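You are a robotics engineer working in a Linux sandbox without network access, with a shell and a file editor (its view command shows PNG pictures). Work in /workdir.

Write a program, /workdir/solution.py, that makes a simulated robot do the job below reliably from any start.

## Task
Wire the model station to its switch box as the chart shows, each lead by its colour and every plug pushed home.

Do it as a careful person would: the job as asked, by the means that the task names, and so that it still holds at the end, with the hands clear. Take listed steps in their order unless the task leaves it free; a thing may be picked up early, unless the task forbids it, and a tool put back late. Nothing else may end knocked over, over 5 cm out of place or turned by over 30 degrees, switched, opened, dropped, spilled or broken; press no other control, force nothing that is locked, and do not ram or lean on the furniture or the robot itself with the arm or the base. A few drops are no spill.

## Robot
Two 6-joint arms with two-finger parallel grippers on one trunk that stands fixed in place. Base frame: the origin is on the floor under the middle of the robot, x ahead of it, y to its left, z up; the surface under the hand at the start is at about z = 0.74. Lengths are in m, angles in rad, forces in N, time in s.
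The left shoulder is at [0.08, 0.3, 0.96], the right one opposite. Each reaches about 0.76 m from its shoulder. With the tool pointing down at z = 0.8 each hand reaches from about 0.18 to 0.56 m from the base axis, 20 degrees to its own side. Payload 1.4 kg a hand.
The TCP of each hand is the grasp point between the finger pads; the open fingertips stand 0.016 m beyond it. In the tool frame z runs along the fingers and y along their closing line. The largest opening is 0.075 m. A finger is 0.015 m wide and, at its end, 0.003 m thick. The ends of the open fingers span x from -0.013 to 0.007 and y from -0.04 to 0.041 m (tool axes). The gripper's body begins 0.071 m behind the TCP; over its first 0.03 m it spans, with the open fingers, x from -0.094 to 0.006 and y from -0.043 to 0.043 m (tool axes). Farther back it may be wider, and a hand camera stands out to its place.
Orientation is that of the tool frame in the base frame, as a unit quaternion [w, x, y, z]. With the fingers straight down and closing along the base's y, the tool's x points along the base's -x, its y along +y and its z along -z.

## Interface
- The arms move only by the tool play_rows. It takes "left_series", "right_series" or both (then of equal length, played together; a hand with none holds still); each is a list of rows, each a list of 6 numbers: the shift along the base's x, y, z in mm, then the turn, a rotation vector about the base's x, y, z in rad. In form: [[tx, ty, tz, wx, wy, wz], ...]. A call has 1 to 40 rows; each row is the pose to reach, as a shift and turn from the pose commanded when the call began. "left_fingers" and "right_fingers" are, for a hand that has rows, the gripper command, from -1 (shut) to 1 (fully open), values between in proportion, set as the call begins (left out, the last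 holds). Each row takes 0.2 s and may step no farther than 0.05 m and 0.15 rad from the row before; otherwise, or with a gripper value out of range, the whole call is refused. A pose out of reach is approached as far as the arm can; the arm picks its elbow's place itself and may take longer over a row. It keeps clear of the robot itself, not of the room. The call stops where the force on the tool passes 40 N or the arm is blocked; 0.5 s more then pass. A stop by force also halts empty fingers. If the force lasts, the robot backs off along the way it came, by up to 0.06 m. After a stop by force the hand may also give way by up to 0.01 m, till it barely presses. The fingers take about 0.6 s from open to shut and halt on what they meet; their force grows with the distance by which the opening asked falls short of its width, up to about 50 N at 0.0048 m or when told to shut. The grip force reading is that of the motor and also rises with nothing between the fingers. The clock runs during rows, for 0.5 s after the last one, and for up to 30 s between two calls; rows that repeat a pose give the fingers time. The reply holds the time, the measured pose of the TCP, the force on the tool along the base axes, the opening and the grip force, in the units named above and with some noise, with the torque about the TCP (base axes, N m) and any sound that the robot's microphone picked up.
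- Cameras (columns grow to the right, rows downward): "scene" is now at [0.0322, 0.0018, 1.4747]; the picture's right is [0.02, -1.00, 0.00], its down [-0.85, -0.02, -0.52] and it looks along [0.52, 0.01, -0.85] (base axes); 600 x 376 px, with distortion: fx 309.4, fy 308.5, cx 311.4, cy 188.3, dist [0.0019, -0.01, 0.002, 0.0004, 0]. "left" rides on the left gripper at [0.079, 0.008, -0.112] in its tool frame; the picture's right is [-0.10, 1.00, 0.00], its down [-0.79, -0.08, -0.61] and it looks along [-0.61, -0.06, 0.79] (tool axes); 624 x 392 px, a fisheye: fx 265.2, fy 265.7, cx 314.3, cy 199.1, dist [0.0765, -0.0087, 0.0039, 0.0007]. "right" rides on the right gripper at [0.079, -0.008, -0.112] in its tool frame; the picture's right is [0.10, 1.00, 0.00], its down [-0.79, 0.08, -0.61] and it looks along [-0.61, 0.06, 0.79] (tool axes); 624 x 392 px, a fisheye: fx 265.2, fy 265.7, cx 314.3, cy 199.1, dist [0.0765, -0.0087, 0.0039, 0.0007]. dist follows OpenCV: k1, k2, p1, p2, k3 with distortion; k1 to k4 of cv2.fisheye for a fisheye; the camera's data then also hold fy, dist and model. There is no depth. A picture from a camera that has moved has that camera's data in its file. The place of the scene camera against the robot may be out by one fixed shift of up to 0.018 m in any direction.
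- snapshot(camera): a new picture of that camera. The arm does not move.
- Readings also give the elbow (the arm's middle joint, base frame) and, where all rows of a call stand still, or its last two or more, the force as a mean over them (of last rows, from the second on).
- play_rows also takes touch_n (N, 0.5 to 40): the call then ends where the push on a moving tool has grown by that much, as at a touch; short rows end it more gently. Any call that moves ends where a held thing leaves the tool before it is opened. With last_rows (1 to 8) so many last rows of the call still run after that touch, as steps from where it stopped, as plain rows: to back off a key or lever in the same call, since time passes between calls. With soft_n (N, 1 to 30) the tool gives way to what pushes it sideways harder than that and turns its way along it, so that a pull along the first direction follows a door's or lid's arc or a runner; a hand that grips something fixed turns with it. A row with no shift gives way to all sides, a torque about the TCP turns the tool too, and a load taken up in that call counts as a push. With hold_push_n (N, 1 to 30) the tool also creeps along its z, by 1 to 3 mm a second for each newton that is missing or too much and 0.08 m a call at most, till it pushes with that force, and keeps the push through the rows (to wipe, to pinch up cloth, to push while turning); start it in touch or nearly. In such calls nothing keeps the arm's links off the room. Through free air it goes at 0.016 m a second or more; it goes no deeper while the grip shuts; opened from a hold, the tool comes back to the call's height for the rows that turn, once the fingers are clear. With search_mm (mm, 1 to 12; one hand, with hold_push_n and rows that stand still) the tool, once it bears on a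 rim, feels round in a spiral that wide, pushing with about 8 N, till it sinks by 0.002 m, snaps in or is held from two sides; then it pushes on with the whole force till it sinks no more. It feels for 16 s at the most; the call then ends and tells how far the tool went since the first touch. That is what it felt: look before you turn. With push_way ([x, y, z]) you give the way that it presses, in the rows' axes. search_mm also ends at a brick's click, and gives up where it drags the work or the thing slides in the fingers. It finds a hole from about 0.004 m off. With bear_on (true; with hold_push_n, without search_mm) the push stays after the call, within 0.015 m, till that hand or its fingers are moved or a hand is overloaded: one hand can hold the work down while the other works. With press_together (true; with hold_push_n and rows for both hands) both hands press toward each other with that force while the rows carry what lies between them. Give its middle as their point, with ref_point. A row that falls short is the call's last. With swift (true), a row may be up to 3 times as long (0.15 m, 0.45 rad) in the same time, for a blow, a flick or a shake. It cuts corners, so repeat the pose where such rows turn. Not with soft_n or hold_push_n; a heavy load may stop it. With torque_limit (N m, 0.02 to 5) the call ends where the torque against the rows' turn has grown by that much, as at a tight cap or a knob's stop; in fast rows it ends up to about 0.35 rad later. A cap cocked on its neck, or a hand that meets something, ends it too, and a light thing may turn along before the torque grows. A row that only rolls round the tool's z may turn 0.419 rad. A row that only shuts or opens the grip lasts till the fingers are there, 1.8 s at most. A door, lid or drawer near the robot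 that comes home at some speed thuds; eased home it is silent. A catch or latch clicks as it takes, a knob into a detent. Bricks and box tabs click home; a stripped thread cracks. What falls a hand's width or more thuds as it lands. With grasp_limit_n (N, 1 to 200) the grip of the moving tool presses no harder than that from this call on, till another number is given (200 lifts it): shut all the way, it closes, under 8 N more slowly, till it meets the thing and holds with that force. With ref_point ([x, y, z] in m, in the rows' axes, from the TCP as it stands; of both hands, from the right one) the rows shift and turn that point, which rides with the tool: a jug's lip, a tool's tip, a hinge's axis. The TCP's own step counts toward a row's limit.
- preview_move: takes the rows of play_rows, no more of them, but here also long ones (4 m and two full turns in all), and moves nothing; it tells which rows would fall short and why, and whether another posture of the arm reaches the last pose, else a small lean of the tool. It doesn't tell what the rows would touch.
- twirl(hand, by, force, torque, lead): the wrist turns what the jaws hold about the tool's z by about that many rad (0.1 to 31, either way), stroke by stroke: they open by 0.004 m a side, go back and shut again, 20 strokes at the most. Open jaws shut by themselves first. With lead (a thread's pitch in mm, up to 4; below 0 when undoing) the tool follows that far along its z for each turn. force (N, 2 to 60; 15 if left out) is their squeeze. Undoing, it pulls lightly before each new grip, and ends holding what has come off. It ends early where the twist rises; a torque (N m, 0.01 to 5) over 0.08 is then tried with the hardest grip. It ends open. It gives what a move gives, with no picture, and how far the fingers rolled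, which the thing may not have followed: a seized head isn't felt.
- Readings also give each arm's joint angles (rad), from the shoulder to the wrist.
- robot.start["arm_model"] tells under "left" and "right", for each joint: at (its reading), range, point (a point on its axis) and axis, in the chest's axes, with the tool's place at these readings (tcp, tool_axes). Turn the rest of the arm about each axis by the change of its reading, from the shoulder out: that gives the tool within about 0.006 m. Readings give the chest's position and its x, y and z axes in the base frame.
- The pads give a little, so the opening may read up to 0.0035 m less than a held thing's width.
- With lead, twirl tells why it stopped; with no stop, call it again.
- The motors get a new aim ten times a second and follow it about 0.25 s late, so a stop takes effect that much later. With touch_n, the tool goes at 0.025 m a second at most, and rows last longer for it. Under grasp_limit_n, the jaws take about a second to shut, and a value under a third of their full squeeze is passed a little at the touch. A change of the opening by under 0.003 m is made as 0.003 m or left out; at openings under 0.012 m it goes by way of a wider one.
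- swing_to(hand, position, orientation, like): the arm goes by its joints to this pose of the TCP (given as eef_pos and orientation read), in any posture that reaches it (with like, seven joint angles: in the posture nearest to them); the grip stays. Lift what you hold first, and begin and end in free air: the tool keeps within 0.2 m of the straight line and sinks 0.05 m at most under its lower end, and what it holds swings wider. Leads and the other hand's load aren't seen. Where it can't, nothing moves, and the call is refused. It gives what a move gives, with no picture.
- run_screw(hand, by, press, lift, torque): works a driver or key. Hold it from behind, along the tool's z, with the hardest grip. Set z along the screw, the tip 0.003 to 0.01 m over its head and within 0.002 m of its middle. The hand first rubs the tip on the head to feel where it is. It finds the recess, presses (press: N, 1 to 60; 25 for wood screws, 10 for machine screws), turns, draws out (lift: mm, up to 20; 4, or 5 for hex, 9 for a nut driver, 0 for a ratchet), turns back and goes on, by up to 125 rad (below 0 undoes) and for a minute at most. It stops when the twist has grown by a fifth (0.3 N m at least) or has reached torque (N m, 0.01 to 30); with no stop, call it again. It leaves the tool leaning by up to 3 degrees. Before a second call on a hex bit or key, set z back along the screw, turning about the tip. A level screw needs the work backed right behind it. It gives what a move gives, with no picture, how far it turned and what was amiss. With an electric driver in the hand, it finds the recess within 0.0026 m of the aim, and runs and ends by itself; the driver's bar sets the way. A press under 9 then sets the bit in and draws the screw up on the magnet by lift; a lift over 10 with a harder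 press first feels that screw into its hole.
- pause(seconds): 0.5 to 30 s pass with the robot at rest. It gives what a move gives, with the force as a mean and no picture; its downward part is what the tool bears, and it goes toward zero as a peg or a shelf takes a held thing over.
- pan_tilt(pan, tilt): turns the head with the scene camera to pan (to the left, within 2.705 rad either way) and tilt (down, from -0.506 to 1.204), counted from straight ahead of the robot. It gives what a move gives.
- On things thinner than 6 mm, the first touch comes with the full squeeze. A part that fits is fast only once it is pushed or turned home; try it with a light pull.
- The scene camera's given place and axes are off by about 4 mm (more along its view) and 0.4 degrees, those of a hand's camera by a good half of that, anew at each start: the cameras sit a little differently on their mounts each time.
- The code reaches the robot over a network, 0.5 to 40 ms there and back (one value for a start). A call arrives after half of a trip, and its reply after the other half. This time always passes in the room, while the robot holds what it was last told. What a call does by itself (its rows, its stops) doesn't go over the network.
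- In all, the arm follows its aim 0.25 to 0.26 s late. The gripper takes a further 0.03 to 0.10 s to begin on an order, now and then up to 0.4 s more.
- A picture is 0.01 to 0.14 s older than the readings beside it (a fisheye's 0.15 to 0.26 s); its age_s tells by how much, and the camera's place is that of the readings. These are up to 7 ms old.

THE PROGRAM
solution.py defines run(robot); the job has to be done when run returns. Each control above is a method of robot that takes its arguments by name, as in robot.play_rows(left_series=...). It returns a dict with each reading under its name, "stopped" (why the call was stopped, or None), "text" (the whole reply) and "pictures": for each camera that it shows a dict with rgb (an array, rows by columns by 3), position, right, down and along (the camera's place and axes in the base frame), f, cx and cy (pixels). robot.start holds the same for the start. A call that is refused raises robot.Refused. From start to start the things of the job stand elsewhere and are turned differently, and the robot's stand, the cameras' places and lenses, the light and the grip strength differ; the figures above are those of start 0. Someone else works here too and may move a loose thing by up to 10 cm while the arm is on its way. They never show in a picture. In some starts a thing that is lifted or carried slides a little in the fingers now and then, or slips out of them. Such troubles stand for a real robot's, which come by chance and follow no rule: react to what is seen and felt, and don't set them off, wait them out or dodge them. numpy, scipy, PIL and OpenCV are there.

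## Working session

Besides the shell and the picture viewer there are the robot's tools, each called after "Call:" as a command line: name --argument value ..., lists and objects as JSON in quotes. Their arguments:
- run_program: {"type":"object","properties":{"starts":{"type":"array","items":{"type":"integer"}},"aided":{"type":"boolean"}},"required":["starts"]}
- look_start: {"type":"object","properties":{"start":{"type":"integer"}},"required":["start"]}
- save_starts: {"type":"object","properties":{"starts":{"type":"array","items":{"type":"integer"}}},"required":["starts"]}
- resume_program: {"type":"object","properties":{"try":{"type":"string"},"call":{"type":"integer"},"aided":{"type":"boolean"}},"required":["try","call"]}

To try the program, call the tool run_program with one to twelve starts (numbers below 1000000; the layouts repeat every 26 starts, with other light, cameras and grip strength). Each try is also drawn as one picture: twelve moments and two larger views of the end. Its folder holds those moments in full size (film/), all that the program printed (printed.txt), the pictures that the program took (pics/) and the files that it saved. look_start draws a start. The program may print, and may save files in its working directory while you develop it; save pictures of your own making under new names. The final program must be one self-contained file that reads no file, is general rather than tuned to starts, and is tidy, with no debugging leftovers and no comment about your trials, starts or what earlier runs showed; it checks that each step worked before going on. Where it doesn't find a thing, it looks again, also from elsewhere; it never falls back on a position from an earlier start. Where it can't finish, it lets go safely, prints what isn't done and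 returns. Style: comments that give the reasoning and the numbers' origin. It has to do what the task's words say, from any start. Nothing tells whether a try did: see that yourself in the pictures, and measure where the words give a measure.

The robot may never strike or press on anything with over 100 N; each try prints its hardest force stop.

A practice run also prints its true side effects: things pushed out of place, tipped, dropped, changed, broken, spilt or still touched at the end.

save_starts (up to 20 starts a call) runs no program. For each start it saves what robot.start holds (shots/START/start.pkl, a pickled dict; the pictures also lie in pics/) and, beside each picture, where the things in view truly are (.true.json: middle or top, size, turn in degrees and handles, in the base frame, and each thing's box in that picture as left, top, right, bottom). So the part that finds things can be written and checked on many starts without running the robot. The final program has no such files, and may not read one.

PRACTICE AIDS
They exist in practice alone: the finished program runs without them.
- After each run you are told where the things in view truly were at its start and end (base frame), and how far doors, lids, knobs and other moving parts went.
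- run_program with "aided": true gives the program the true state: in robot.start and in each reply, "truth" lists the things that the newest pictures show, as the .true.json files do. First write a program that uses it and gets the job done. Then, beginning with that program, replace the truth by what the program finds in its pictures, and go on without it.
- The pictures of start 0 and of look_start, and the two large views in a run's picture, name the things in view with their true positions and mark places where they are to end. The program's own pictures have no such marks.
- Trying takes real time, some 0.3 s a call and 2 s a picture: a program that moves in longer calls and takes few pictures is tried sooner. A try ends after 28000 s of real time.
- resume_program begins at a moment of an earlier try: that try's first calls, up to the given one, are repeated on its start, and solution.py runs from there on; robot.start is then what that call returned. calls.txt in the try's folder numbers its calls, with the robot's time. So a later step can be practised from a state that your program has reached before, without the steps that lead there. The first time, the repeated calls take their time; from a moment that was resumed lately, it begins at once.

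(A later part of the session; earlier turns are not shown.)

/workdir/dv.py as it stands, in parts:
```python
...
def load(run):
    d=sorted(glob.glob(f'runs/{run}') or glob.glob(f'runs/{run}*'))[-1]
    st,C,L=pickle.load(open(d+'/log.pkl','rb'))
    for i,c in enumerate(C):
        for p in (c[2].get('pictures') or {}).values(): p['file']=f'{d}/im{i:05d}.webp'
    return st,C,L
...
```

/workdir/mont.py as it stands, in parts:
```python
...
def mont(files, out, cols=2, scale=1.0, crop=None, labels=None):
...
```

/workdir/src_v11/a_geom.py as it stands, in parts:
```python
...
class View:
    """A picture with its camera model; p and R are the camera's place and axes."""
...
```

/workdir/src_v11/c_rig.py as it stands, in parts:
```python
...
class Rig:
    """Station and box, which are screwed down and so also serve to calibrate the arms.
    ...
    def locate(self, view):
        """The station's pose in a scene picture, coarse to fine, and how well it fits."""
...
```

```bash
cd /workdir && sed -n 420,760p src/e_job.py
```

```text
            return None
        outs = np.arange(0, PIN, 0.0005)
        scores = np.array([plug_score(view, colour, home.at(-out), home.axis) for out in outs])
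        best = np.argmax(scores - 20 * outs)  # where cords hide the ends, a slight edge does not speak against home
        NOTE("inspect", colour, end, np.array([outs[best] * 1000, 2]), scores[best], view.tracked)
        return outs[best] if scores[best] > 0.3 else None

    def shows_empty(self, view, place):
        """Whether a socket's bare ring and hole show in a picture."""
        face = (self.rig.box_front, self.rig.front)[place[1]]
        return bool(view) and any(np.linalg.norm(owner.world(mark) - self.home(*place).nose) < 0.002
                                  for owner, mark, _ in face.matches(view, 0.003))

    # ------------------------------------------------------------ planning

    def choose_grip(self, plug, place, limit=40):
        """The cost of the cheapest grip that an arm can take, for a place or for none, and the grip."""
        options = []
        for arm in self.arms:
            for tilt, tilt_cost in TILTS.items():
                if place and (arm, tilt, place) not in self.serves:
                    held = Grip(arm, rad(tilt), direct=True).held()
                    self.serves[arm, tilt, place] = Socket(arm, held, self.home(*place), 1).usable
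                for part, margin in plug.crowding or [("body", WIDE)]:
                    cost = (tilt_cost + plug.crowding.get((part, margin), 0) + 0.7 * (margin == NARROW)
                            + PARTS[part][2] + (part != "body") * tilt / 20 - 0.3 * (arm.sign * plug.nose[1] > 0))
                    for back in (0, 180):
                        direct = self.serves.get((arm, tilt, place), False) and part == "body" and not back
                        extra = RELAY * (not direct)
                        for failed in self.failed_at(plug):  # the more a grip is like one that failed, the worse
                            extra += 1 + (part == failed.part) * (1 + 2 * (direct == failed.direct))
                        if direct or tilt in (35, 15, 0):
                            options += [(cost + extra + (lean / 12) ** 2 + (skew / 22) ** 2 * WIDE / margin,
                                         arm, (tilt, lean, skew + back), part, margin, direct)
                                        for lean in (0, 10, -10, 20, -20, 30, -30) for skew in range(-60, 61, 10)]
        best, rooms = (99, None), {}
        for cost, arm, angles, part, margin, direct in sorted(options, key=lambda option: option[0]):
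            if cost >= min(limit, best[0]):
                break
            key = (arm, angles, part)
            if rooms.get(key, 1) > 0.07:
                grip = Grip(arm, *wrap(rad(angles)), part, margin, direct)
                p, R = grip.pose(plug)
                if key not in rooms:
                    rooms[key] = min(arm.room(p, R), arm.room(p + 0.03 * UP, R) + 0.03)
                gap = self.clearance(arm, p, R, grip.opening) if rooms[key] > 0.07 else 0
                # What only just fits may no longer do so when the plug is seen from close by.
                cost += 1.0 * (rooms[key] < 0.13) + 1.5 * (gap < 0.008)
                if gap > 0.003 and cost < best[0]:
                    best = (cost, grip)
        return best

    def before_socket(self, colour, plug):
        """Whether a plug lies where its twin and the cord would cover it once that is in the box."""
        x, y, _ = self.rig.box.local(plug.middle) - self.rig.box.local(self.home(colour, 0).nose)
        return -0.16 < x < 0 and abs(y) < 0.07

    def under_loop(self, colour, plug, margin=0.0):
        """Whether a plug lies where this lead will hang: a loop of 0.27 m bulges 0.11 m to one side."""
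        x, y, _ = self.rig.box.local(plug.middle)
        middle = np.mean([self.rig.box.local(self.home(colour, end).nose)[1] for end in (0, 1)])
        return abs(x) < 0.085 + margin and abs(y - middle) < 0.11 + margin

    def wrong_end(self, colour, plug):
        """A cord keeps the U that it lies in: whether that would bend inward with this plug in the box."""
        return any(plug.axis @ twin.axis > 0 and (twin.score > SURE or np.linalg.norm(twin.middle - plug.middle) < 0.06)
                   and np.cross(plug.axis + twin.axis, twin.middle - plug.middle)[2] * OUTWARD[colour] < 0
                   for twin in self.free_plugs(colour))

    def awkward(self, colour, plug):
        """Whether the twin would be left hard to take if this plug were simply drawn to the box."""
        twin = next((other for other in self.free_plugs(colour) if other is not plug and other.score > SURE), None)
        if twin is None:
            return self.anchor(colour) is None
        # The black lead runs inward to the station; left as it lay, its loop would flip over onto the empty sockets.
        # Within 0.3 m of the robot, a tilted hand has no room for its camera.
        return (colour == "black" or self.wrong_end(colour, plug) or plug.axis @ twin.axis < 0.7 or twin.middle[0] < 0.3
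                or self.before_socket(colour, twin) or self.bed_cost((colour, 1), self.dragged(colour, twin), 0.03) > 3)

    def dragged(self, colour, plug):
        """Where a plug is drawn to when its twin goes into the box."""
        anchor = self.home(colour, 0).at(-BODY - CONE) * [1, 1, 0] + LYING * UP
        away = plug.nose - anchor
        return plug if np.linalg.norm(away) < CORD - 0.02 else Plug(anchor + (CORD - 0.01) * unit(away), away)

    def waits_for(self, place):
        """The other leads that are to be wired before this place."""
        return {colour for colour, end in ORDER[:ORDER.index(place)] if end and self.open_ends(colour)} - {place[0]}

    def littered(self, colour, plug, behind, room):
        """The share of the table that other leads cover, around a plug and as far behind it."""
        line = plug.at(np.arange(-BODY - behind, room + 0.001, 0.006))
        area = line[:, None] + np.arange(-room, room + 0.001, 0.004)[:, None] * heading(plug.yaw + np.pi / 2)
        return View.pick(self.litter[colour], (area - self.ground[0, 0])[..., :2] / 0.003).mean()

    def bed_cost(self, place, plug, room):
        """What speaks against a plug's lying here: what else lies within room (m), loops to come, and failures."""
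        colour, end = place
        return (30 * self.littered(colour, plug, room, room) + len(self.failed_at(plug, 0.04))
                + 10 * any(self.under_loop(other, plug) for other in self.waits_for(place))
                + 2 * end * (self.outward(colour, plug.middle) < 0.05))

    def best_bed(self, place, options, feasible):
        """The cheapest feasible of (cost, plug) options, with the grip that it allows counted in; or None."""
        best, least, tried = None, np.inf, 0
        for cost, plug in sorted(options, key=lambda option: option[0]):
            if cost > least or tried > 60:
                break
            if feasible(plug):
                tried += 1
                cost += min(self.choose_grip(plug, place, 2.5)[0] + 0.3, RELAY + 1)
                if cost < least:
                    best, least = plug, cost
        NOTE("bed", place, best and (best.middle, np.degrees(best.yaw)), least)
        return best

    def plan(self, colour, plug, direct=True):
        """The cost of taking this plug for the lead's next socket, or just to move it, and the grip."""
        place = (colour, self.open_ends(colour)[0]) if direct else None
        key = (place, len(self.failures))
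        if key not in plug.plans:
            plug.plans[key] = self.choose_grip(plug, place)
        cost, grip = plug.plans[key]
        if direct:
            cost += 1.5 * self.awkward(colour, plug)
            cost += (RELAY + 1) * (colour in FLIPPING and self.wrong_end(colour, plug))
        return cost + 12 * max(0.7 - plug.score, 0), grip

    # ------------------------------------------------------------ handling

    def close_in(self, colour, planned, grip):
        """Brings the open hand down to just above a plug and finds it exactly, from two heights."""
        arm = grip.arm
        p, R = grip.pose(planned)
        height = next(h for h in (0.09, 0.07, 0.05, 0.03) if h < 0.04 or arm.room(p + h * UP, R) > 0.02)
        self.travel(arm, p + height * UP, R, opening=max(grip.opening, 0.028))
        first = self.look(arm)
        plug = fit_either_way(first, colour, planned, (0.006, 0.005, 1e-4, 0.1, 1e-3), (0.03, 0.03, 1e-4, 0.5, 1e-3),
                              bias=0.1)
        NOTE("hover", plug.middle, plug.axis, plug.score)
        if plug.score > 0.3 and plug.axis @ planned.axis > 0.9:
            p, R = grip.pose(plug)
            arm.go([(p + 0.024 * UP, R)], hold=2, step=0.025, opening=grip.opening)
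            plug = fit_plug([first, self.look(arm)], colour, plug, (0.004, 0.001, 0.004, 0.04, 0.15),
                            (0.03, 0.02, 0.008, 0.3, 0.25))
            # A plug rests on the table; if it seems to lie higher, the fit and the hand's height share the blame.
            error = (plug.middle[2] - TABLE - rest_height(plug.pitch)) * UP
            NOTE("plug", plug.middle, np.degrees([plug.yaw, plug.pitch]), error[2] * 1000, plug.score, self.truth(colour))
            if plug.score > 0.45:
                arm.rest = (arm.rest[0] - error / 2, arm.rest[1])
                if abs(plug.pitch) > rad(9):  # three times what the fit errs by
                    return plug.moved(-error, np.eye(3))
                return lying(plug.middle, plug.yaw)
        self.spot(first, [colour], planned.middle, 0.28)  # someone may have moved it by 0.1 m
        raise Setback("the plug is not where it was")

    def pick(self, colour, planned, grip):
        """Takes a plug off the table and returns its pose in the tool frame."""
        arm = grip.arm
        self.lost_at[colour] = planned.middle
        self.loose[colour].remove(planned)
        plug = self.close_in(colour, planned, grip)
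        for follow in (1, 0.5, 0):
            p, R = grip.pose(plug, follow)
            if min(arm.room(p, R), arm.room(p + 0.025 * UP, R)) > 0.02 and self.clearance(arm, p, R, grip.opening) > 0:
                break
        else:
            raise Setback("the plug lies out of this grip's reach")
        self.handled += 1
        for height in (0.02, 0.017, 0.014, 0.009, 0.004, 0):
            arm.step(p + height * UP, R)
            if height < 0.01 and arm.pose()[0][2] > p[2] + height + 0.008:
                break
        else:
            arm.press([(p, R)], -3 * UP, PAD)
        NOTE("down", (arm.pose()[0] - p) * 1000, arm.force)
        if arm.pose()[0][2] > p[2] + 0.006:
            raise Setback("a finger has landed on something")
        if plug.at(grip.along)[2] > LYING + 0.002:
            arm.settle(p + (plug.at(grip.along)[2] - LYING) * UP, R, 0.0012)
        arm.grip(0)
        self.check_grip(grip)
        p, R = arm.pose()
        # The pads turn the plug square to themselves.
        level = unit(np.cross(R[:, 1], UP))
        level *= np.sign(level @ plug.axis)
        axis = unit(R.T @ (level + np.tan(plug.pitch) * UP) * [1, 0, 1])
        held = Plug(R.T @ (plug.at(grip.along) - p) * [1, 0, 1] - axis * grip.along, axis)
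        # Drawn backward first, the pin does not lift a cord that lies over it.
        lift = [(p + 0.004 * UP - 0.012 * level, R), (p + 0.025 * UP - 0.022 * level, R)]
        cramped = any(arm.room(*pose) < 0.05 or self.clearance(arm, *pose, arm.gap) < 0.006 for pose in lift)
        if cramped or grip.part == "pin":
            lift = [(p + 0.025 * UP, R)]
        arm.go(lift, step=0.012)
        self.check_grip(grip)
        NOTE("held", held.nose, held.axis, arm.gap)
        return held

    def draw_out(self, grip, colour, twin):
        """Draws a lead from under a cord that lies across it, which would else be thrown over or lifted along."""
        arm, R = grip.arm, grip.arm.pose()[1]
        if self.littered(colour, twin, 0.13, 0.02) > 0.03:
            for p in twin.at(np.array([-0.26, -0.22, -0.18])) + 0.08 * UP:
                outward = abs(twin.nose[1]) + 0.1 < abs(p[1]) < 0.58
                if outward and arm.room(p, R) > 0.07 and self.clearance(arm, p, R) > 0.02:
                    return self.tow(grip, colour, self.route(arm, p, R, 0.06, [arm.pose()[0]]))

    def hoist(self, grip, colour, twin, end, end_axes):
        """Hangs a lead from the held plug, which untwists it, and lays its other end where it can be taken well.

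        The hand then sinks to the pose end, before the box. The twin comes down on its pin and tips over toward it.
        It ends with its middle 39 mm from that spot, and with 0.7 of the heading that points away from the socket.
        """
        arm, home = grip.arm, self.home(colour, 0)

        def above(spot, higher=0.0):
            """With the hand 0.34 m high, the twin's pin hangs 15 mm above the table and 45 mm behind it."""
            p = spot + [-0.045 if grip.reversed else 0.045, 0, 0.34 - RADIUS + higher]
            return next(((p, R) for R in (tool_axes(0, rad(35)), tool_axes(0, rad(55))) if arm.room(p, R) > 0.03), None)

        def footing(plug):
            return plug.middle + 0.039 * heading(plug.yaw / 0.7)

        options = []
        for x in np.arange(-0.1, 0.17, 0.02):
            for y in np.arange(-0.38, 0.39, 0.02):
                middle = self.rig.box.world([x, y, 0])
                plug = lying(middle, 0.7 * np.arctan2(*(middle - home.at(-0.08))[1::-1]))
                ends = plug.at(np.array([PIN, -BODY - CONE]))
                span = np.linalg.norm(ends[1] - home.at(-BODY - CONE))
                if 0.1 < span < CORD - 0.045 and self.rig.distance(ends).min() > 0.035:
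                    cost = self.bed_cost((colour, 1), plug, 0.036) + 2 * np.linalg.norm(middle - twin.middle)
                    options.append((cost, plug))
        bed = self.best_bed((colour, 1), options, lambda plug: above(footing(plug)))
        if bed is None:
            return twin
        self.draw_out(grip, colour, twin)
        top, R = above(footing(bed))
        # The twin goes round the box's end, and high enough to pass over the loops that hang there.
        corner = np.array([footing(bed)[0], max(twin.middle[1], footing(bed)[1], key=abs), LYING])
        spots = [*np.linspace(twin.middle, corner, 5), footing(bed)]
        poses = list(filter(None, (above(spot, 0.05) or above(spot, 0.025) or above(spot) for spot in spots)))
        self.tow(grip, colour, arm.path(poses[:1]))
        arm.go(poses[1:] + [(top, R)], step=0.02, hold=6)
        turn = rotv(end_axes @ R.T)
        # Straight down at first, so that the pin has a footing before the cord draws sideways.
        poses = [(top + (end - top) * [across, across, down], rotm(across * turn) @ R)
                 for across, down in ((0, 0.16), (0.25, 0.26), (0.5, 0.42), (0.75, 0.65), (1, 1))]
        arm.go([pose for pose in poses if arm.room(*pose) > 0.02], step=0.015)
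        self.lost_at[colour] = bed.middle
        self.check_grip(grip)
        return bed

    @staticmethod
    def check_grip(grip):
        # In the soft pads the 12 mm body reads 10.8 mm, and more with a cord beside it. The bare cord reads nothing,
        # so only the next look tells whether it came along.
        if not {"body": 0.0097, "pin": 0.001}.get(grip.part, -1) < grip.arm.gap < 0.0122:
            raise Setback(f"the fingers do not hold the plug by its {grip.part} ({grip.arm.gap} m)")

    def let_go(self, arm):
        """Opens the fingers a little and lifts them off, straight up where the arm can."""
        if arm.shut:
            arm.grip(max(0.022, arm.gap + 0.008))
        p, R = arm.pose()
        ways = [p + rise * UP - (0.04 - rise) * R[:, 2] for rise in (0.04, 0.02, 0)]
        # At full reach only the way to the shoulder is left, and at the robot's body only the way ahead.
        ways += [p + 0.03 * UP + 0.04 * way for way in (unit(arm.chain.points[0] - p), heading(0.0))
                 if self.clearance(arm, p + 0.015 * UP + 0.02 * way, R) > 0.005]
        # A nod frees a wrist that is at its stop.
        poses = [(way, R @ rotm([0, nod, 0])) for nod in (0, 0.15, -0.15) for way in ways]
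        arm.go([max(poses, key=lambda pose: min(arm.room(*pose, arm.gap), 0.02))], step=0.02)

    def lay_down(self, grip, colour, origin, twins, wanted):
        """Lays the held plug on bare table, clear of the wanted lead's loop and where a good grip can be taken."""
        arm, place = grip.arm, (colour, self.open_ends(colour)[0])
        target, here = self.home(*place), arm.pose()[0]
        upright = Grip(arm, grip.tilt, 0, np.pi * grip.reversed, grip.part, direct=grip.direct)
        now = np.arctan2(-arm.pose()[1][0, 1], arm.pose()[1][1, 1]) - upright.skew  # the plug's present heading
        # The top reaches 0.13 m or more before the box. Drawn straight back, a lead keeps its shape.
        beds = [lying(self.rig.box.world([x, y, 0]), yaw) for x in np.arange(-0.1, 0.17, 0.02)
                for y in np.arange(-0.42, 0.43, 0.03) for yaw in rad(np.arange(-120, 121, 30))]
        beds += [lying(origin.at(-back), origin.yaw) for back in np.arange(0.035, 0.11, 0.01)]
        options = []
        for plug in beds:
            if (self.rig.distance(plug.at(np.arange(-0.048, 0.025, 0.012))).min() > 0.02
                    and self.rig.box.local(plug.middle)[0] > -0.11
                    and self.within_cord(colour, plug.at(-BODY - CONE), -0.05)):
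                cost = (self.bed_cost(place, plug, 0.024) + 3 * np.linalg.norm(plug.nose - here)
                        + 5 * any(np.linalg.norm(twin.middle - plug.middle) < 0.033 for twin in twins)
                        + 3 * self.before_socket(colour, plug))
                if wanted != colour:
                    cost += 10 * self.under_loop(wanted, plug, 0.015) + abs(wrap(plug.yaw - now))
                else:
                    cost += 3 * np.linalg.norm(plug.nose - target.nose) + 0.4 * abs(plug.yaw)
                options.append((cost, plug))

        def feasible(plug):
            p, R = upright.pose(plug)
            return min(arm.room(p, R), arm.room(p + 0.06 * UP, R)) > 0.07 and self.clearance(arm, p, R) > 0.01

        plug = self.best_bed(place, options, feasible)
        if plug is None:
            raise Setback("no place to lay the plug down")
        p, R = upright.pose(plug)
        self.carry(grip, colour, p + 0.022 * UP, R, 0.06)
        self.look(arm)
        for height in (0.014, 0.008, 0.004, 0.0015):
            arm.step(p + height * UP, R)
        self.let_go(arm)
        self.lost_at[colour] = plug.middle

    def withdraw(self, arm):
        """After a setback: lowers what the hand holds as far as there is room, lets go and gets clear."""
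        p, R = arm.pose()
        if arm.shut:
            for drop in np.arange(p[2] - TABLE - 0.022, 0, -0.01):
                low = p - drop * UP
                if all(arm.room(at, R) > 0 and self.clearance(arm, at, R) > 0.006 for at in (low, (p + low) / 2)):
                    arm.play(arm.path([(low, R)]), step=0.015)
                    break
        if arm.shut or p[2] < TABLE + 0.08 or arm.spare(arm.q, arm.gap) < 0:
            self.let_go(arm)

    def feel_plug(self, colour, socket, aside):
        """Learns where the held plug's pin truly is, by a touch on the face beside the socket and a picture."""
        arm, target = socket.arm, socket.target
        for depth in (-0.012, -0.008, -0.003, 0.002):
            arm.step(*socket.pose(depth, aside))
        socket.press(5, 0.002, aside, 0)
        NOTE("touch", socket.tip() * 1000, arm.force)
        rest = arm.rest
        view = self.look(arm, learn=False)
        p, R = arm.pose()
        # The picture gives the nose's direction; the touch puts it one pin's length before the face.
        guess = socket.held.moved(p, R)
        ray = R @ ((guess.nose - view.p) @ R * [1, 0, 1])
        guess.nose += ray * ((target.at(-PIN) - guess.nose) @ target.axis) / (ray @ target.axis)
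        held, arm.rest = find_held(view, colour, guess).seen_from(p, R), rest
        NOTE("nose", socket.held.nose, held.nose, round(np.degrees(held.pitch - socket.held.pitch)), view.tracked, self.truth(colour))
        HELD(self, arm, view, colour, held, "touch")
```

```bash
cd /workdir && sed -n 760,1070p src/e_job.py
```

```text
        HELD(self, arm, view, colour, held, "touch")
        # Held only by the very edge of its body, a plug tips over when it is pushed.
        ahead = np.cross(FINGER[3] - FINGER[1], held.at(-BODY) - FINGER[1])[1] > 0  # of the fingers' sloping fronts
        if ahead or (held.nose - socket.held.nose) @ held.axis > 0.007:
            raise Setback("the plug has slid in the fingers")
        socket.update(held)
        face = socket.tip()[0]
        arm.go([socket.pose(-0.01, aside)], step=0.008)
        return face

    def find_hole(self, grip, socket, face):
        """Pokes where the hole most likely is, ruling out each place where the pin meets the face."""
        arm = socket.arm
        places = np.stack(np.meshgrid(*[np.arange(-0.007, 0.0071, 0.0005)] * 2), -1)
        # The pin is placed to about 1.3 mm, now and then worse, and less well in height.
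        belief = sum(share * np.exp(-((places / spread) ** 2).sum(-1) / 2)
                     for share, spread in ((1, [0.0011, 0.0015]), (0.15, [0.002, 0.005])))
        for poke in range(14):
            aim = places.reshape(-1, 2)[cv2.GaussianBlur(belief, (0, 0), 2).argmax()]
            for depth in (-0.008, -0.0065, -0.005):
                arm.step(*socket.pose(depth, *aim))
            self.check_grip(grip)
            if not poke:
                self.look(arm)
            for depth in (-0.004, -0.0028, -0.0016, -0.0004):
                arm.step(*socket.pose(depth, *aim))
            lead, landed = arm.lead, socket.tip()
            arm.step(*socket.pose(0.0015, *aim))
            arm.lead = lead
            socket.press(5, 0.002, *aim)
            first = socket.tip()  # DEV
            if socket.tip()[0] > face + 0.001:
                socket.press(8, socket.tip()[0] + 0.002, *socket.tip()[1:])
            NOTE("poke", aim * 1000, landed * 1000, first * 1000, socket.tip() * 1000, face * 1000, arm.force)
            if socket.tip()[0] > face + 0.004:
                return
            # The hole's funnel would have caught the pin within 1.4 mm.
            belief *= 1 - 0.9 * np.exp(-(np.linalg.norm(places - landed[1:], axis=-1) / 0.0014) ** 4)
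            arm.go([socket.pose(-0.012, *aim)], step=0.008)
        raise Setback("the pin does not find the hole")

    def push(self, place, socket):
        """Pushes ever harder until the plug snaps, then once more. Returns the force at which it did, or None.

        A straight plug snaps at about 11 N. What it takes beyond that is the friction of a pin that is askew by a
        degree or two, which rocking takes away.
        """
        arm, centre = socket.arm, socket.tip()[1:]
        forces = [*range(14, socket.strength - 1, 3), socket.strength]
        for force, rock in [(11, 0)] + [(force, rock) for force in forces for rock in (0, rad(3))]:
            socket.press(force, min(socket.tip()[0] + 0.002, PIN + 0.001), *centre, rock=rock)
            NOTE("push", force, socket.strength, socket.tip() * 1000, arm.force, arm.sounds, "rock" * bool(rock))
            if "snap" in arm.sounds:
                self.snapped.add(place)
                socket.press(min(force + 4, socket.strength), PIN + 0.001, *centre)
                break
        socket.ease()
        NOTE("eased", socket.tip() * 1000, arm.gap, arm.sounds, round(socket.headroom() * 1000, 1))
        snapped, arm.sounds = "snap" in arm.sounds, ""
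        return force if snapped else None

    def fresh_grip(self, arm, target):
        """The Socket for an arm that grips a plug which already stands in it; None if it cannot."""
        sockets = (Socket(arm, Grip(arm, rad(tilt), direct=True).held(), target) for tilt in TILTS)
        return next((socket for socket in sockets if socket.usable), None)

    def regrip(self, socket, depth):
        """Grips a plug afresh that stands in its socket, which lets it line itself up with the hole."""
        arm, target = socket.arm, socket.target
        arm.grip(0.02)
        arm.settle(*socket.pose(depth))
        arm.grip(0)
        self.check_grip(Grip(arm, 0))
        socket.held = Plug(target.at(depth - PIN), target.axis).seen_from(*arm.pose())

    def push_home(self, place, socket):
        """Pushes a plug home whose pin is in the hole, and lets go of it there whatever happens.

        A plug that is held askew goes hard, and fingers too near its nose meet the face first. Either can leave it
        short, for the snap comes up to 2 mm before the end: both call for a new grip and a second push.
        """
        arm = socket.arm
        self.seated.add(place)
        self.unsure.add(place)
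        try:
            force = self.push(place, socket)
            again = (not force or force > 14 or socket.headroom() < 0.002) and self.fresh_grip(arm, socket.target)
            if again:
                self.regrip(again, min(socket.tip()[0], PIN - 0.001))
                self.push(place, again)
            if place in self.snapped:  # one that has stayed home does not snap a second time
                self.unsure.discard(place)
        except Setback as setback:
            self.report(setback, place)
            arm.play([arm.q])
        self.let_go(arm)

    def insert(self, grip, place, socket):
        arm, (colour, end) = grip.arm, place
        # 15 mm aside, the plug's rim shows against the plain face and not against the gold ring. At the box it comes
        # down on the side of the empty sockets: a wired cord caught under the pin would be pinched against the face.
        inward = WIRING[colour][end] - 3
        aside = 0.015 * (arm.sign if end and abs(inward) < 3 else np.sign(inward) or 1)
        self.carry(grip, colour, *socket.pose(-STANDOFF, aside), 0.085 + 0.02 * end)
        self.look(arm)
        socket.target = self.home(*place)
        arm.sounds = ""
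        try:
            self.find_hole(grip, socket, self.feel_plug(colour, socket, aside))
        except Setback:
            socket.back_off()
            raise
        self.push_home(place, socket)

    def take_at(self, place, out):
        """Grips a plug that stands out of its socket, with the stronger arm. Returns None if none is there."""
        sockets = [self.fresh_grip(arm, self.home(*place)) for arm in self.arms]
        socket = max(filter(None, sockets), key=lambda socket: socket.strength, default=None)
        if socket is None:
            raise Setback("the socket is out of reach")
        arm = socket.arm
        p, R = socket.pose(PIN - out)
        self.travel(arm, p + 0.03 * UP, R, opening=0.022)
        self.look(arm)
        for height in (0.022, 0.016, 0.01, 0.004):
            arm.step(p + height * UP, R)
        arm.sounds = ""
        try:
            self.regrip(socket, PIN - out)
        except Setback:
            empty = arm.shut and arm.gap < 0.006  # a cord at the most
            self.let_go(arm)
            if empty:
                return None
            raise
        return socket

    def handle(self, place, colour, plug, grip):
        """A plug goes into its socket, or to a better place."""
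        arm, awkward = grip.arm, self.awkward(colour, plug)
        twins = [other for other in self.free_plugs(colour) if other is not plug]
        NOTE("grip", place, colour, arm.side, grip.part, grip.margin, np.degrees([grip.tilt, grip.lean, grip.skew]), grip.direct, plug.middle, round(np.degrees(plug.yaw)), [round(min(c, 99)) for c in plug.crowding.values()], "hoist" * bool(awkward and grip.direct))
        try:
            held = self.pick(colour, plug, grip)
            self.loose[colour] = []
            if grip.direct:
                try:
                    socket, twin = Socket(arm, held, self.home(*place)), (twins + [plug])[0]
                    if not socket.usable:
                        raise Setback("the socket is out of this grip's reach")
                    if awkward:
                        twin = self.hoist(grip, colour, twin, *socket.pose(-0.026, 0, 0.07))
                    self.insert(grip, place, socket)
                    self.lost_at[colour] = self.dragged(colour, twin).middle
                    return
                except Setback as setback:
                    if arm.gap < 0.0097:
                        grip.part = "pin"  # it has slid in the fingers, but may still be carried to a good place
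                    self.check_grip(grip)
                    self.report(setback, place)
                    self.failures.append((plug.middle, grip))
            elif arm.gap < 0.001:  # should the plug stay where it is, another grip will be tried
                self.failures.append((plug.middle, grip))
            elif self.setbacks[colour, 0] and any(np.linalg.norm(twin.middle - plug.middle) < 0.025 for twin in twins):
                # Plugs that have stayed together when one was moved are on a twisted cord.
                end = self.home(colour, 0).at(-0.06) + 0.07 * UP
                twins = [self.hoist(grip, colour, twins[0], end, tool_axes(0, grip.tilt))]
            self.lay_down(grip, colour, plug, twins, place[0])
            self.setbacks[place] += colour == place[0] and not grip.direct  # so that this cannot go on for ever
        except Setback:
            self.failures.append((plug.middle, grip))
            raise

    # ------------------------------------------------------------ the whole job

    def report(self, setback, place=None):
        if place:
            self.setbacks[place] += 1
        print(f"!{len(self.robot.calls)} {place and place[0] + str(place[1])}: {setback}")  # DEV
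        print(f"{describe(place)}: {setback}" if place else setback)

    def recover(self, place):
        """Looks for a plug that is neither home nor in the list."""
        colour, turn = place[0], 40 * (self.setbacks[place] % 2)
        self.searched[colour] = self.handled
        self.search(colour, turn)
        if not self.found(colour):
            out = self.standing_out(self.overlook(self.home(*place).middle, turn), *place)
            socket = None if out is None else self.take_at(place, out)
            if socket:
                self.push_home(place, socket)
            elif not self.loose[colour]:
                raise Setback("no free plug in sight")

    def advance(self, place):
        """One step toward filling a socket: look, move another lead's plug out of the way, or take a plug."""
        colour = place[0]
        if place in self.unsure:
            return self.check(place)
        if not self.loose[colour] or not self.found(colour) and self.searched.get(colour) != self.handled:
            return self.recover(place)
        obstacles = [(other, plug) for other in WIRING if other != colour and self.cleared[other] < 3
                     for plug in self.free_plugs(other) if plug.score > SURE and self.under_loop(colour, plug)]
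        options = [(*self.plan(other, plug, False), other, plug) for other, plug in obstacles]
        # One that is hard to take is better left where it is.
        options = [option for option in options if option[0] < RELAY + 6] or [
            (*self.plan(colour, plug), colour, plug) for plug in self.free_plugs(colour)]
        NOTE("options", [(o[2], round(o[0], 1)) for o in options])
        _, grip, other, plug = min(options, key=lambda option: option[0])
        if grip is None:
            self.loose[colour] = []
            raise Setback("the plug cannot be reached")
        if plug.seen < self.handled and self.looks < 3:
            plug.seen, self.looks = self.handled, self.looks + 1
            return self.survey(plug.middle)
        self.looks = 0
        self.cleared[other] += other != colour
        self.handle(place, other, plug, grip)
        if other != colour:
            self.survey(plug.middle)

    def check(self, place):
        """Looks at a plug that is taken to be home, from several sides if need be, and sees to it if it is not."""
        self.checks[place] += 1
        colour, home, outs, empty, socket = place[0], self.home(*place), [], False, None
        for turn in (0, 45, -25):
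            view = self.overlook(home.middle, turn)
            out = self.standing_out(view, *place)
            if out is not None and out < HOME and place in self.snapped:
                self.unsure.discard(place)
                return
            outs += [] if out is None else [out]
            empty = empty or self.shows_empty(view, place)
        if outs or place in self.unsure and not empty:
            self.unsure.add(place)
            socket, empty = self.take_at(place, np.median(outs) if outs else 0.003), True
            if socket and (outs or place in self.snapped):
                return self.push_home(place, socket)
        if empty and not outs:
            for places in (self.seated, self.snapped, self.unsure):
                places.discard(place)
            self.checks[place], self.lost_at[colour] = 0, home.middle
            if socket:  # neither heard nor seen to go in, it only leans on the face
                self.handled += 1
                socket.back_off()
                grip = Grip(socket.arm, socket.tilt, direct=True)
                self.lay_down(grip, colour, lying(home.middle, home.yaw), [], colour)
            raise Setback("the plug is not in its socket")

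    def attempt(self, step, *arguments, place=None):
        """Runs a step and tells whether it went through; whatever goes wrong in it, the hands end empty and clear."""
        try:
            step(*arguments)
            return True
        except (Setback, self.robot.Refused) as setback:
            self.report(setback, place)
        for arm in self.arms:
            for _ in range(2):
                try:
                    self.withdraw(arm)
                    break
                except (Setback, self.robot.Refused) as setback:
                    self.report(setback)
        return False

    def wire(self):
        self.setbacks = dict.fromkeys(ORDER, 0)
        while max(arm.reply["time_s"] for arm in self.arms) < PATIENCE:
            todo = [(colour, end) for colour, end in ORDER
                    if self.open_ends(colour)[:1] == [end] and self.setbacks[colour, end] < 11
                    or (colour, end) in self.unsure and self.checks[colour, end] < 2]
            if not todo:
                break
            # A plug that gives much trouble waits for the others, which may be what is in its way.
            place = min(todo, key=lambda place: self.setbacks[place] > 6)
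            self.attempt(self.advance, place, place=place)

    def inspect(self):
        """Looks at every plug once more, since handling the others may have drawn it out."""
        doubts = sorted(self.seated, key=lambda place: self.home(*place).nose[1])
        while doubts:
            place = doubts.pop(0)
            if place not in self.unsure:
                view = self.overlook(self.home(*place).middle)
                outs = {other: self.standing_out(view, *other) for other in [place] + doubts
                        if np.linalg.norm(self.home(*other).middle - self.home(*place).middle) < 0.12}
                fine = {other for other, out in outs.items() if out is not None and out < HOME} - self.unsure
                doubts = [other for other in doubts if other not in fine]
                if place in fine:
                    continue
            self.attempt(self.check, place, place=place)

    def run(self):
        if any(self.attempt(self.calibrate) for _ in range(3)):
            self.attempt(self.search)
            for _ in range(4):
                self.wire()
                if self.attempt(self.inspect) and len(self.seated - self.unsure) == len(ORDER):
                    break
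        for arm in self.arms * 2:
            self.attempt(self.park, arm)
        print("!seated", len(self.seated), "unsure", self.unsure, "missing", set(ORDER) - self.seated, self.handled, len(self.robot.calls))  # DEV
        missing = [describe(place) for place in ORDER if place not in self.seated - self.unsure]
        print("Not done: " + "; ".join(missing) if missing else "All plugs are home.")


def run(robot):
    Job(robot).run()
```

```bash
cd /workdir && cat final.py b.sh rs.sh src/y_dev.py src/z_rec.py dv.py mont.py fv.py fz.py; ls shots/200 shots/200/pics runs/031_start200 runs/031_start200/pics
```

```text
import re,subprocess
s=''.join(open(f'src/{n}.py').read() for n in 'a_geom b_arm c_rig d_plug e_job'.split())
out=[]
for l in s.split('\n'):
    if re.match(r'\s*(NOTE|TRACE|SEEN|HELD)\(',l) or l.endswith('# DEV'): continue
    m=re.match(r'(\s*).*# DEV: (.*)',l)
    out.append(m[1]+m[2] if m else l)
s='\n'.join(out)
s=re.sub(r'\n+(# -{20,})',r'\n\n\n\1',s).rstrip('\n')+'\n'
open('solution.py','w').write(s)
subprocess.run('python -m py_compile solution.py; python lint.py; wc -l solution.py; awk "length>124" solution.py; grep -nE "DEV|truth|\\.calls|print\\(" solution.py',shell=True)
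#!/bin/bash
./build.sh src/e_job.py "$@" src/y_dev.py src/z_rec.py
#!/bin/bash
# rs.sh N M [extra py]: dev build for resume_program; first N places of ORDER count as seated, stops when first M are seated
cat > src/w_resume.py <<P


def _resumed(self):
    self.seated, self.snapped = set(ORDER[:$1]), set(ORDER[:$1])
    advance = self.advance
    def limited(place):
        if ORDER.index(place) >= $2: raise StopIteration
        advance(place)
    self.advance = limited
    _track = Rig.track
    Rig.track = lambda s, a, v, reaches=(0.007, 0.003), least=7, learn=True: _track(s, a, v, reaches, min(least, max(17 - $1, 8)), learn)
    self.calibrate()
    $3
    self.attempt(self.search)
    try: self.wire()
    except StopIteration: pass
    self.overlook(self.home(ORDER[$2 - 1][0], 0).middle)
    for arm in self.arms: self.park(arm)
Job.run = _resumed
P
./b.sh src/w_resume.py; python lint.py | grep -v unused


LOG = []
def TRACE(arm, q):
    LOG.append(("move", arm.side, q.copy(), arm.q.copy(), len(arm.robot.calls) - 1))
    r = arm.reply
    if r["stopped"] or "out of reach" in r["text"]:
        print("STOP", len(arm.robot.calls), [l for l in r["text"].split("\n") if "stopped" in l or "reach" in l])
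def SEEN(job, arm, v):
    v.call = len(job.robot.calls) - 1
    LOG.append(("view", "", arm.side, v.call, v.p, v.R, arm.pose(), arm.gap, job.tints[arm], job.robot.last.get("truth"), job.rig.state, v.tracked, getattr(v, "fit", None)))
def HELD(job, arm, v, colour, held, tag):
    LOG.append(("held", tag, colour, v.call, held.nose.copy(), held.axis.copy()))
def NOTE(*a):
    def f(x):
        if isinstance(x, (float, np.floating)): return "%.4g" % x
        if isinstance(x, (list, tuple)): return "(" + " ".join(f(y) for y in x) + ")"
        if isinstance(x, np.ndarray): return "[" + " ".join(("%.4f" if np.abs(x).max() < 1.001 else "%.1f") % y for y in x) + "]"
        return str(x)
    print(len(_REC[0].calls), *[f(x) for x in a], flush=True)
def _truth(job, colour):
    return [(np.array(t["centre"]), t["tilt"]) for t in job.robot.last.get("truth") or [] if colour + " plug" in t["name"]] or ""
Job.truth = _truth
_REC = []


import pickle as _pk, traceback as _tb
np.set_printoptions(precision=4, suppress=True, linewidth=200)
CAP = 2400
class _Cap(BaseException): pass
class _Rec:
    def __init__(s, robot):
        s.robot, s.calls, s.start, s.Refused, s.n, s.last = robot, [], robot.start, robot.Refused, 0, robot.start
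    def __getattr__(s, name):
        def call(**k):
            r = getattr(s.robot, name)(**k)
            d = dict(r)
            if d.get("pictures"):
                for c, p in d["pictures"].items():
                    cv2.imwrite(f"im{len(s.calls):05d}.webp", np.asarray(p["rgb"], np.uint8)[..., ::-1], [cv2.IMWRITE_WEBP_QUALITY, 101])
                d["pictures"] = {c: {**p, "rgb": None} for c, p in d["pictures"].items()}
            s.calls.append((name, k, d))
            if name == 'snapshot': s.last = r
            if (r.get("time_s") or 0) > CAP: raise _Cap()
            return r
        return call
_run = run
def run(robot):
    rec = _Rec(robot); _REC.append(rec)
    import sys, io
    out, sys.stdout = sys.stdout, open("dev.txt", "w")
    try:
        _run(rec)
    except _Cap:
        print("!CAP")
    except Exception:
        print(_tb.format_exc()); raise
    finally:
        sys.stdout.close(); sys.stdout = out
        print("".join(l for l in open("dev.txt") if l.startswith("!"))[-120:])
        _pk.dump((dict(robot.start), rec.calls, globals().get("LOG")), open("log.pkl", "wb"))
import pickle,time,sys,json,glob
from mont import *
for f in ('a_geom','b_arm','c_rig','d_plug','e_job'): exec(open(f'src/{f}.py').read())
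exec(open('devlib.py').read())
np.set_printoptions(precision=4,suppress=True,linewidth=200)
def load(run):
    d=sorted(glob.glob(f'runs/{run}') or glob.glob(f'runs/{run}*'))[-1]
    st,C,L=pickle.load(open(d+'/log.pkl','rb'))
    for i,c in enumerate(C):
        for p in (c[2].get('pictures') or {}).values(): p['file']=f'{d}/im{i:05d}.webp'
    return st,C,L
def picture(C,i):
    (c,p),=C[i][2]['pictures'].items()
    return {**p,'rgb':cv2.imread(p['file'])[...,::-1] if p['rgb'] is None else cv2.imdecode(p['rgb'],1)}
def logview(C,l):
    v=View(picture(C,l[3])); v.p,v.R=l[4],l[5]; v.table=l[8]; v.tag=l[1]; v.hand=l[6]; v.gap=l[7]; v.truth=l[9]; v.state=l[10]
    p,R=v.hand
    for sg in (1,-1): v.cover(((np.vstack([FINGER*[1,0,1],FINGER])+[0,v.gap/2,0])*[1,sg,1])@R.T+p,2)
    v.free[int(0.74*len(v.free)):,125:499]=0
    sort_colours(v,v.table); v.call=l[3]; return v
def zoom(view,pt,s=6,h=30,pts=(),w=None,gamma=.7):
    w=w or h
    c=np.round(view.project(pt)).astype(int)-[w,h]
    im=cv2.copyMakeBorder((255*(view.rgb[...,::-1]/255)**gamma).astype(np.uint8),400,400,400,400,0)
    c=np.clip(c,-390,[600,380])
    im=cv2.resize(im[c[1]+400:c[1]+400+2*h,c[0]+400:c[0]+400+2*w],None,fx=s,fy=s,interpolation=cv2.INTER_CUBIC)
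    for e in pts: cv2.circle(im,tuple(np.round((view.project(e)-c+.5)*s-.5).astype(int)),2,(0,255,255),-1)
    return im[::-1,::-1].copy() if view.fisheye else im

COLOURS=['red','yellow','green','blue','orange','black','purple']
def colour_map(v,c): return v.maps[c]
def false(v):
    pal={'red':(255,0,0),'yellow':(255,255,0),'green':(0,200,0),'blue':(0,60,255),'orange':(255,128,0),'purple':(200,0,255),'black':(0,0,0)}
    out=np.full(v.rgb.shape,200.,np.float32)
    for c,p in pal.items(): out+=v.maps[c][...,None]*(np.array(p)-out)
    return out
def job_at(run,call=1e9):
    st,C,L=load(run)
    g=globals(); exec(open('src/e_job.py').read(),g); g.setdefault('NOTE',lambda *a:None)
    class R_: start=st
    j=g['Job'](R_); j.rig=Rig(j.arms); j.rig.state=[l for l in L if l[0]=='view' and l[3]<=call][-1][10]
    return j,C,L
def replay(run,call):
    """job with litter and loose plugs as at that call"""
    import re
    j,C,L=job_at(run,call)
    for s in open(sorted(glob.glob(f'runs/{run}'))[-1]+'/dev.txt'):
        m=re.match(r'(\d+) (grip \((\w+) (\d)\)|eased)',s)
        if m and int(m[1])<=call:
            if m[3]: pl=(m[3],int(m[4]))
            else: j.seated.add(pl)
    import os
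    f=f'/tmp/rp_{run}_{call}.pkl'
    if os.path.exists(f):
        j.litter,j.loose,j.handled=pickle.load(open(f,'rb')); return j,C,L
    for l in L:
        if l[0]=='view' and l[3]<=call and l[7]>.06:
            v=logview(C,l); j.overlook=lambda *a,**k:v
            d=v.hand[1]@np.array([-np.sin(rad(15)),0,np.cos(rad(15))]); j.handled+=1
            j.survey(v.p+d*(LYING-v.p[2])/d[2])
    del j.overlook
    pickle.dump((j.litter,j.loose,j.handled),open(f,'wb'))
    return j,C,L
def NOTE(*a): pass
import sys, cv2, numpy as np
def mont(files, out, cols=2, scale=1.0, crop=None, labels=None):
    ims=[]
    for i,f in enumerate(files):
        im=cv2.imread(f) if isinstance(f,str) else f
        if crop: im=im[crop[1]:crop[3],crop[0]:crop[2]]
        if scale!=1: im=cv2.resize(im,None,fx=scale,fy=scale,interpolation=cv2.INTER_CUBIC if scale>1 else cv2.INTER_AREA)
        im=im.copy()
        if labels: cv2.putText(im,str(labels[i]),(3,14),0,0.5,(0,255,255),1)
        ims.append(im)
    h=max(i.shape[0] for i in ims); w=max(i.shape[1] for i in ims)
    rows=(len(ims)+cols-1)//cols
    M=np.zeros((rows*h,cols*w,3),np.uint8)
    for k,im in enumerate(ims):
        M[k//cols*h:k//cols*h+im.shape[0],k%cols*w:k%cols*w+im.shape[1]]=im
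    cv2.imwrite(out,M)
# fv.py RUN t|last:N ...  : hand pictures of a final-build run at robot times
import sys,glob,re,cv2,numpy as np
from mont import mont
def snaps(run):
    t=[float(l.split()[1]) for l in open(f'runs/{run}/calls.txt') if 'snapshot' in l]
    f=sorted((x for x in glob.glob(f'runs/{run}/pics/*.png') if '/000_' not in x),key=lambda x:int(re.search(r'/(\d+)_[a-z]+\.png',x)[1]))
    return np.array(t),f
def im(f):
    a=cv2.imread(f); a=(255*(a/255)**.8).astype(np.uint8)
    return cv2.resize(a[::-1,::-1] if 'scene' not in f else a,(624,392))
if __name__=='__main__':
    t,f=snaps(sys.argv[1]); print(len(t),len(f))
    ks=[]
    for a in sys.argv[2:]:
        if a.startswith('last:'): ks+=list(range(len(f)-int(a[5:]),len(f)))
        elif '-' in a: lo,hi=map(float,a.split('-')); ks+=list(np.where((t>=lo)&(t<=hi))[0])
        else: ks.append(int(np.abs(t-float(a)).argmin()))
    n=len(ks); cols,s=(2,1) if n<5 else (3,.8) if n<13 else (5,.5)
    mont([im(f[k]) for k in ks],'v/a.png',cols,s,labels=[int(t[k]) for k in ks])
# fz.py RUN x y z times... : zoom on a point
import json
from fv import *
exec(open('src/a_geom.py').read())
t,f=snaps(sys.argv[1]); P=np.array(sys.argv[2:5],float); ims=[];labs=[]
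ks=[]
for a in sys.argv[5:]:
    ks+=list(range(len(f)-int(a[5:]),len(f))) if a.startswith('last') else [int(np.abs(t-float(a)).argmin())]
for k in ks:
    a=cv2.imread(f[k]); d=json.load(open(f[k][:-3]+'json')); d['rgb']=a
    u,v=View(d).project(P)
    c=cv2.getRectSubPix(a,(130,100),(float(np.clip(u,0,620)),float(np.clip(v,0,390))))[::-1,::-1]
    ims.append(cv2.resize((255*(c/255)**.7).astype(np.uint8),None,fx=3,fy=3,interpolation=cv2.INTER_CUBIC)); labs.append(int(t[k]))
mont(ims,'v/b.png',4,1,labels=labs)
runs/031_start200:
calls.txt
film
film.png
pics
printed.txt
solution.py

runs/031_start200/pics:
000_left.json
000_left.png
000_right.json
000_right.png
000_scene.json
000_scene.png
004_scene.json
004_scene.png
006_scene.json
006_scene.png
008_scene.json
008_scene.png
010_scene.json
010_scene.png
015_scene.json
015_scene.png
017_scene.json
017_scene.png
019_scene.json
019_scene.png
021_scene.json
021_scene.png
026_scene.json
026_scene.png
028_scene.json
028_scene.png
030_scene.json
030_scene.png
032_scene.json
032_scene.png

shots/200:
pics
start.pkl

shots/200/pics:
000_left.json
000_left.png
000_left.true.json
000_right.json
000_right.png
000_right.true.json
000_scene.json
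000_scene.png
000_scene.true.json
```

```bash
cd /workdir && python -c "
from mont import *
fs=['runs/031_start200/pics/004_scene.png','shots/200/pics/000_left.png','shots/200/pics/000_right.png']
for s in (1009,1044): fs+=[f'shots/{s}/pics/000_{c}.png' for c in ('scene','left','right')]
mont(fs,'v/a.png',3)
"; cat runs/031_start199/printed.txt | head -30
```

```text
yellow plug in station socket SIGNAL: the cord is caught
yellow plug in station socket SIGNAL: the cord is caught
green plug in station socket CLOCK: the arm was stopped
All plugs are home.
```

View /workdir/v/a.png

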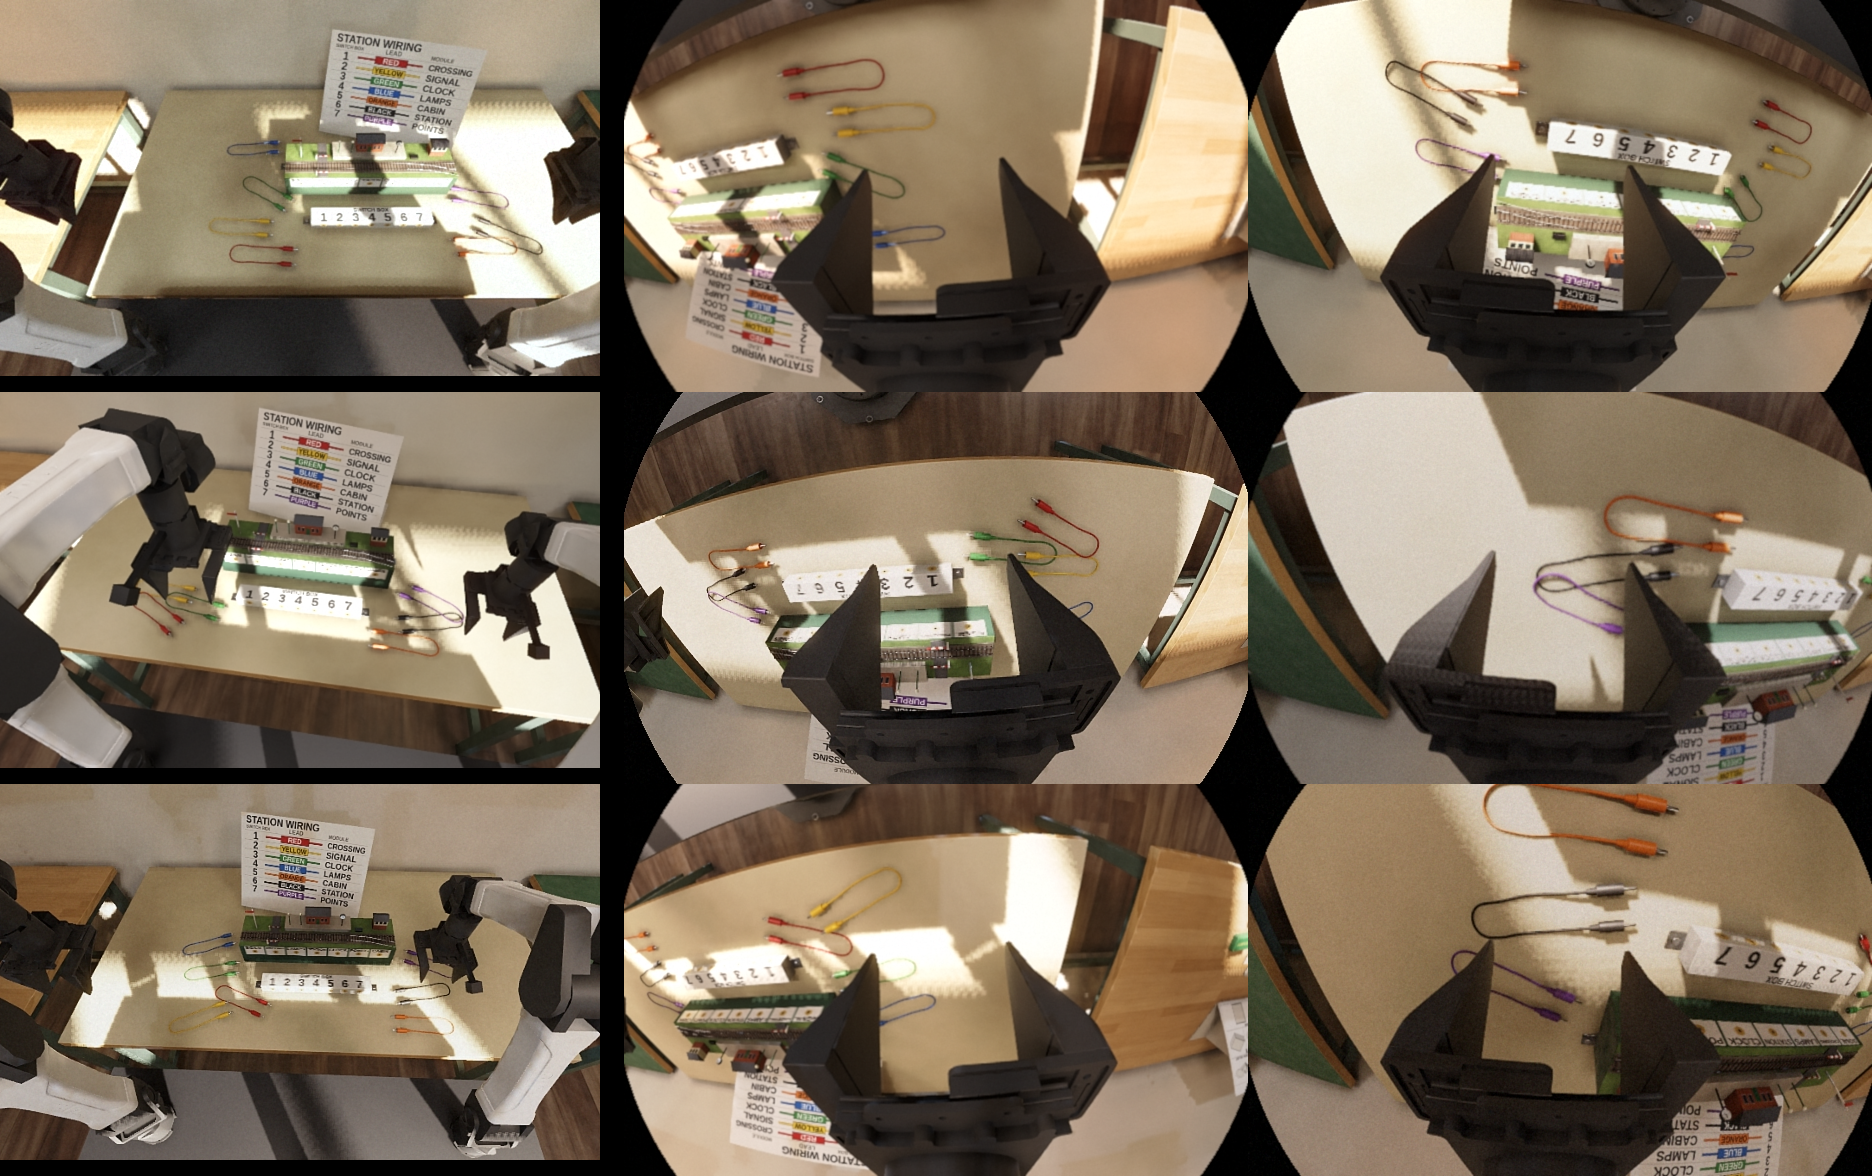

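```bash
cd /workdir && cat > t131.py <<'E'
from dv import *
lay=json.load(open('lay.json'))
def scene(f):
    d=json.load(open(f[:-3]+'json')); d['rgb']=cv2.imread(f)[...,::-1]; return View(d)
class A: errors=None
rig=Rig([A(),A()])
if __name__=='__main__':
    for s,f in [(200,f'runs/031_start200/pics/{k:03d}_scene.png') for k in (4,6,8,10)]+[(s,f'shots/{s}/pics/000_scene.png') for s in (1009,1044,1018,1024,1030,1062)]:
        t=time.time(); pose,score=rig.locate(scene(f)); print(s,pose,round(score,2),lay[str(s%26)],time.time()-t)
E
python t131.py
```

```text
200 [ 0.6932 -0.2129 -0.13  ] 0.49 [0.466, -0.144] 2.4029579162597656
200 [ 0.6884 -0.2201 -0.13  ] 0.47 [0.466, -0.144] 2.3791844844818115
200 [ 0.6932 -0.2154 -0.13  ] 0.48 [0.466, -0.144] 2.5755856037139893
200 [ 0.6934 -0.2105 -0.13  ] 0.49 [0.466, -0.144] 2.343249559402466
1009 [0.574  0.1032 0.    ] 0.54 [0.576, 0.096] 2.3144428730010986
1044 [0.532  0.0048 0.    ] 0.9 [0.54, 0.0024] 2.4432125091552734
1018 [ 0.524  -0.0168  0.    ] 0.92 [0.54, 0.0024] 2.3378021717071533
1024 [0.508  0.0984 0.    ] 0.94 [0.516, 0.1032] 2.5011982917785645
1030 [0.444  0.0456 0.    ] 0.92 [0.414, 0.0504] 2.567905902862549
1062 [0.522 0.012 0.01 ] 0.91 [0.548, 0.0048] 2.593639612197876
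```

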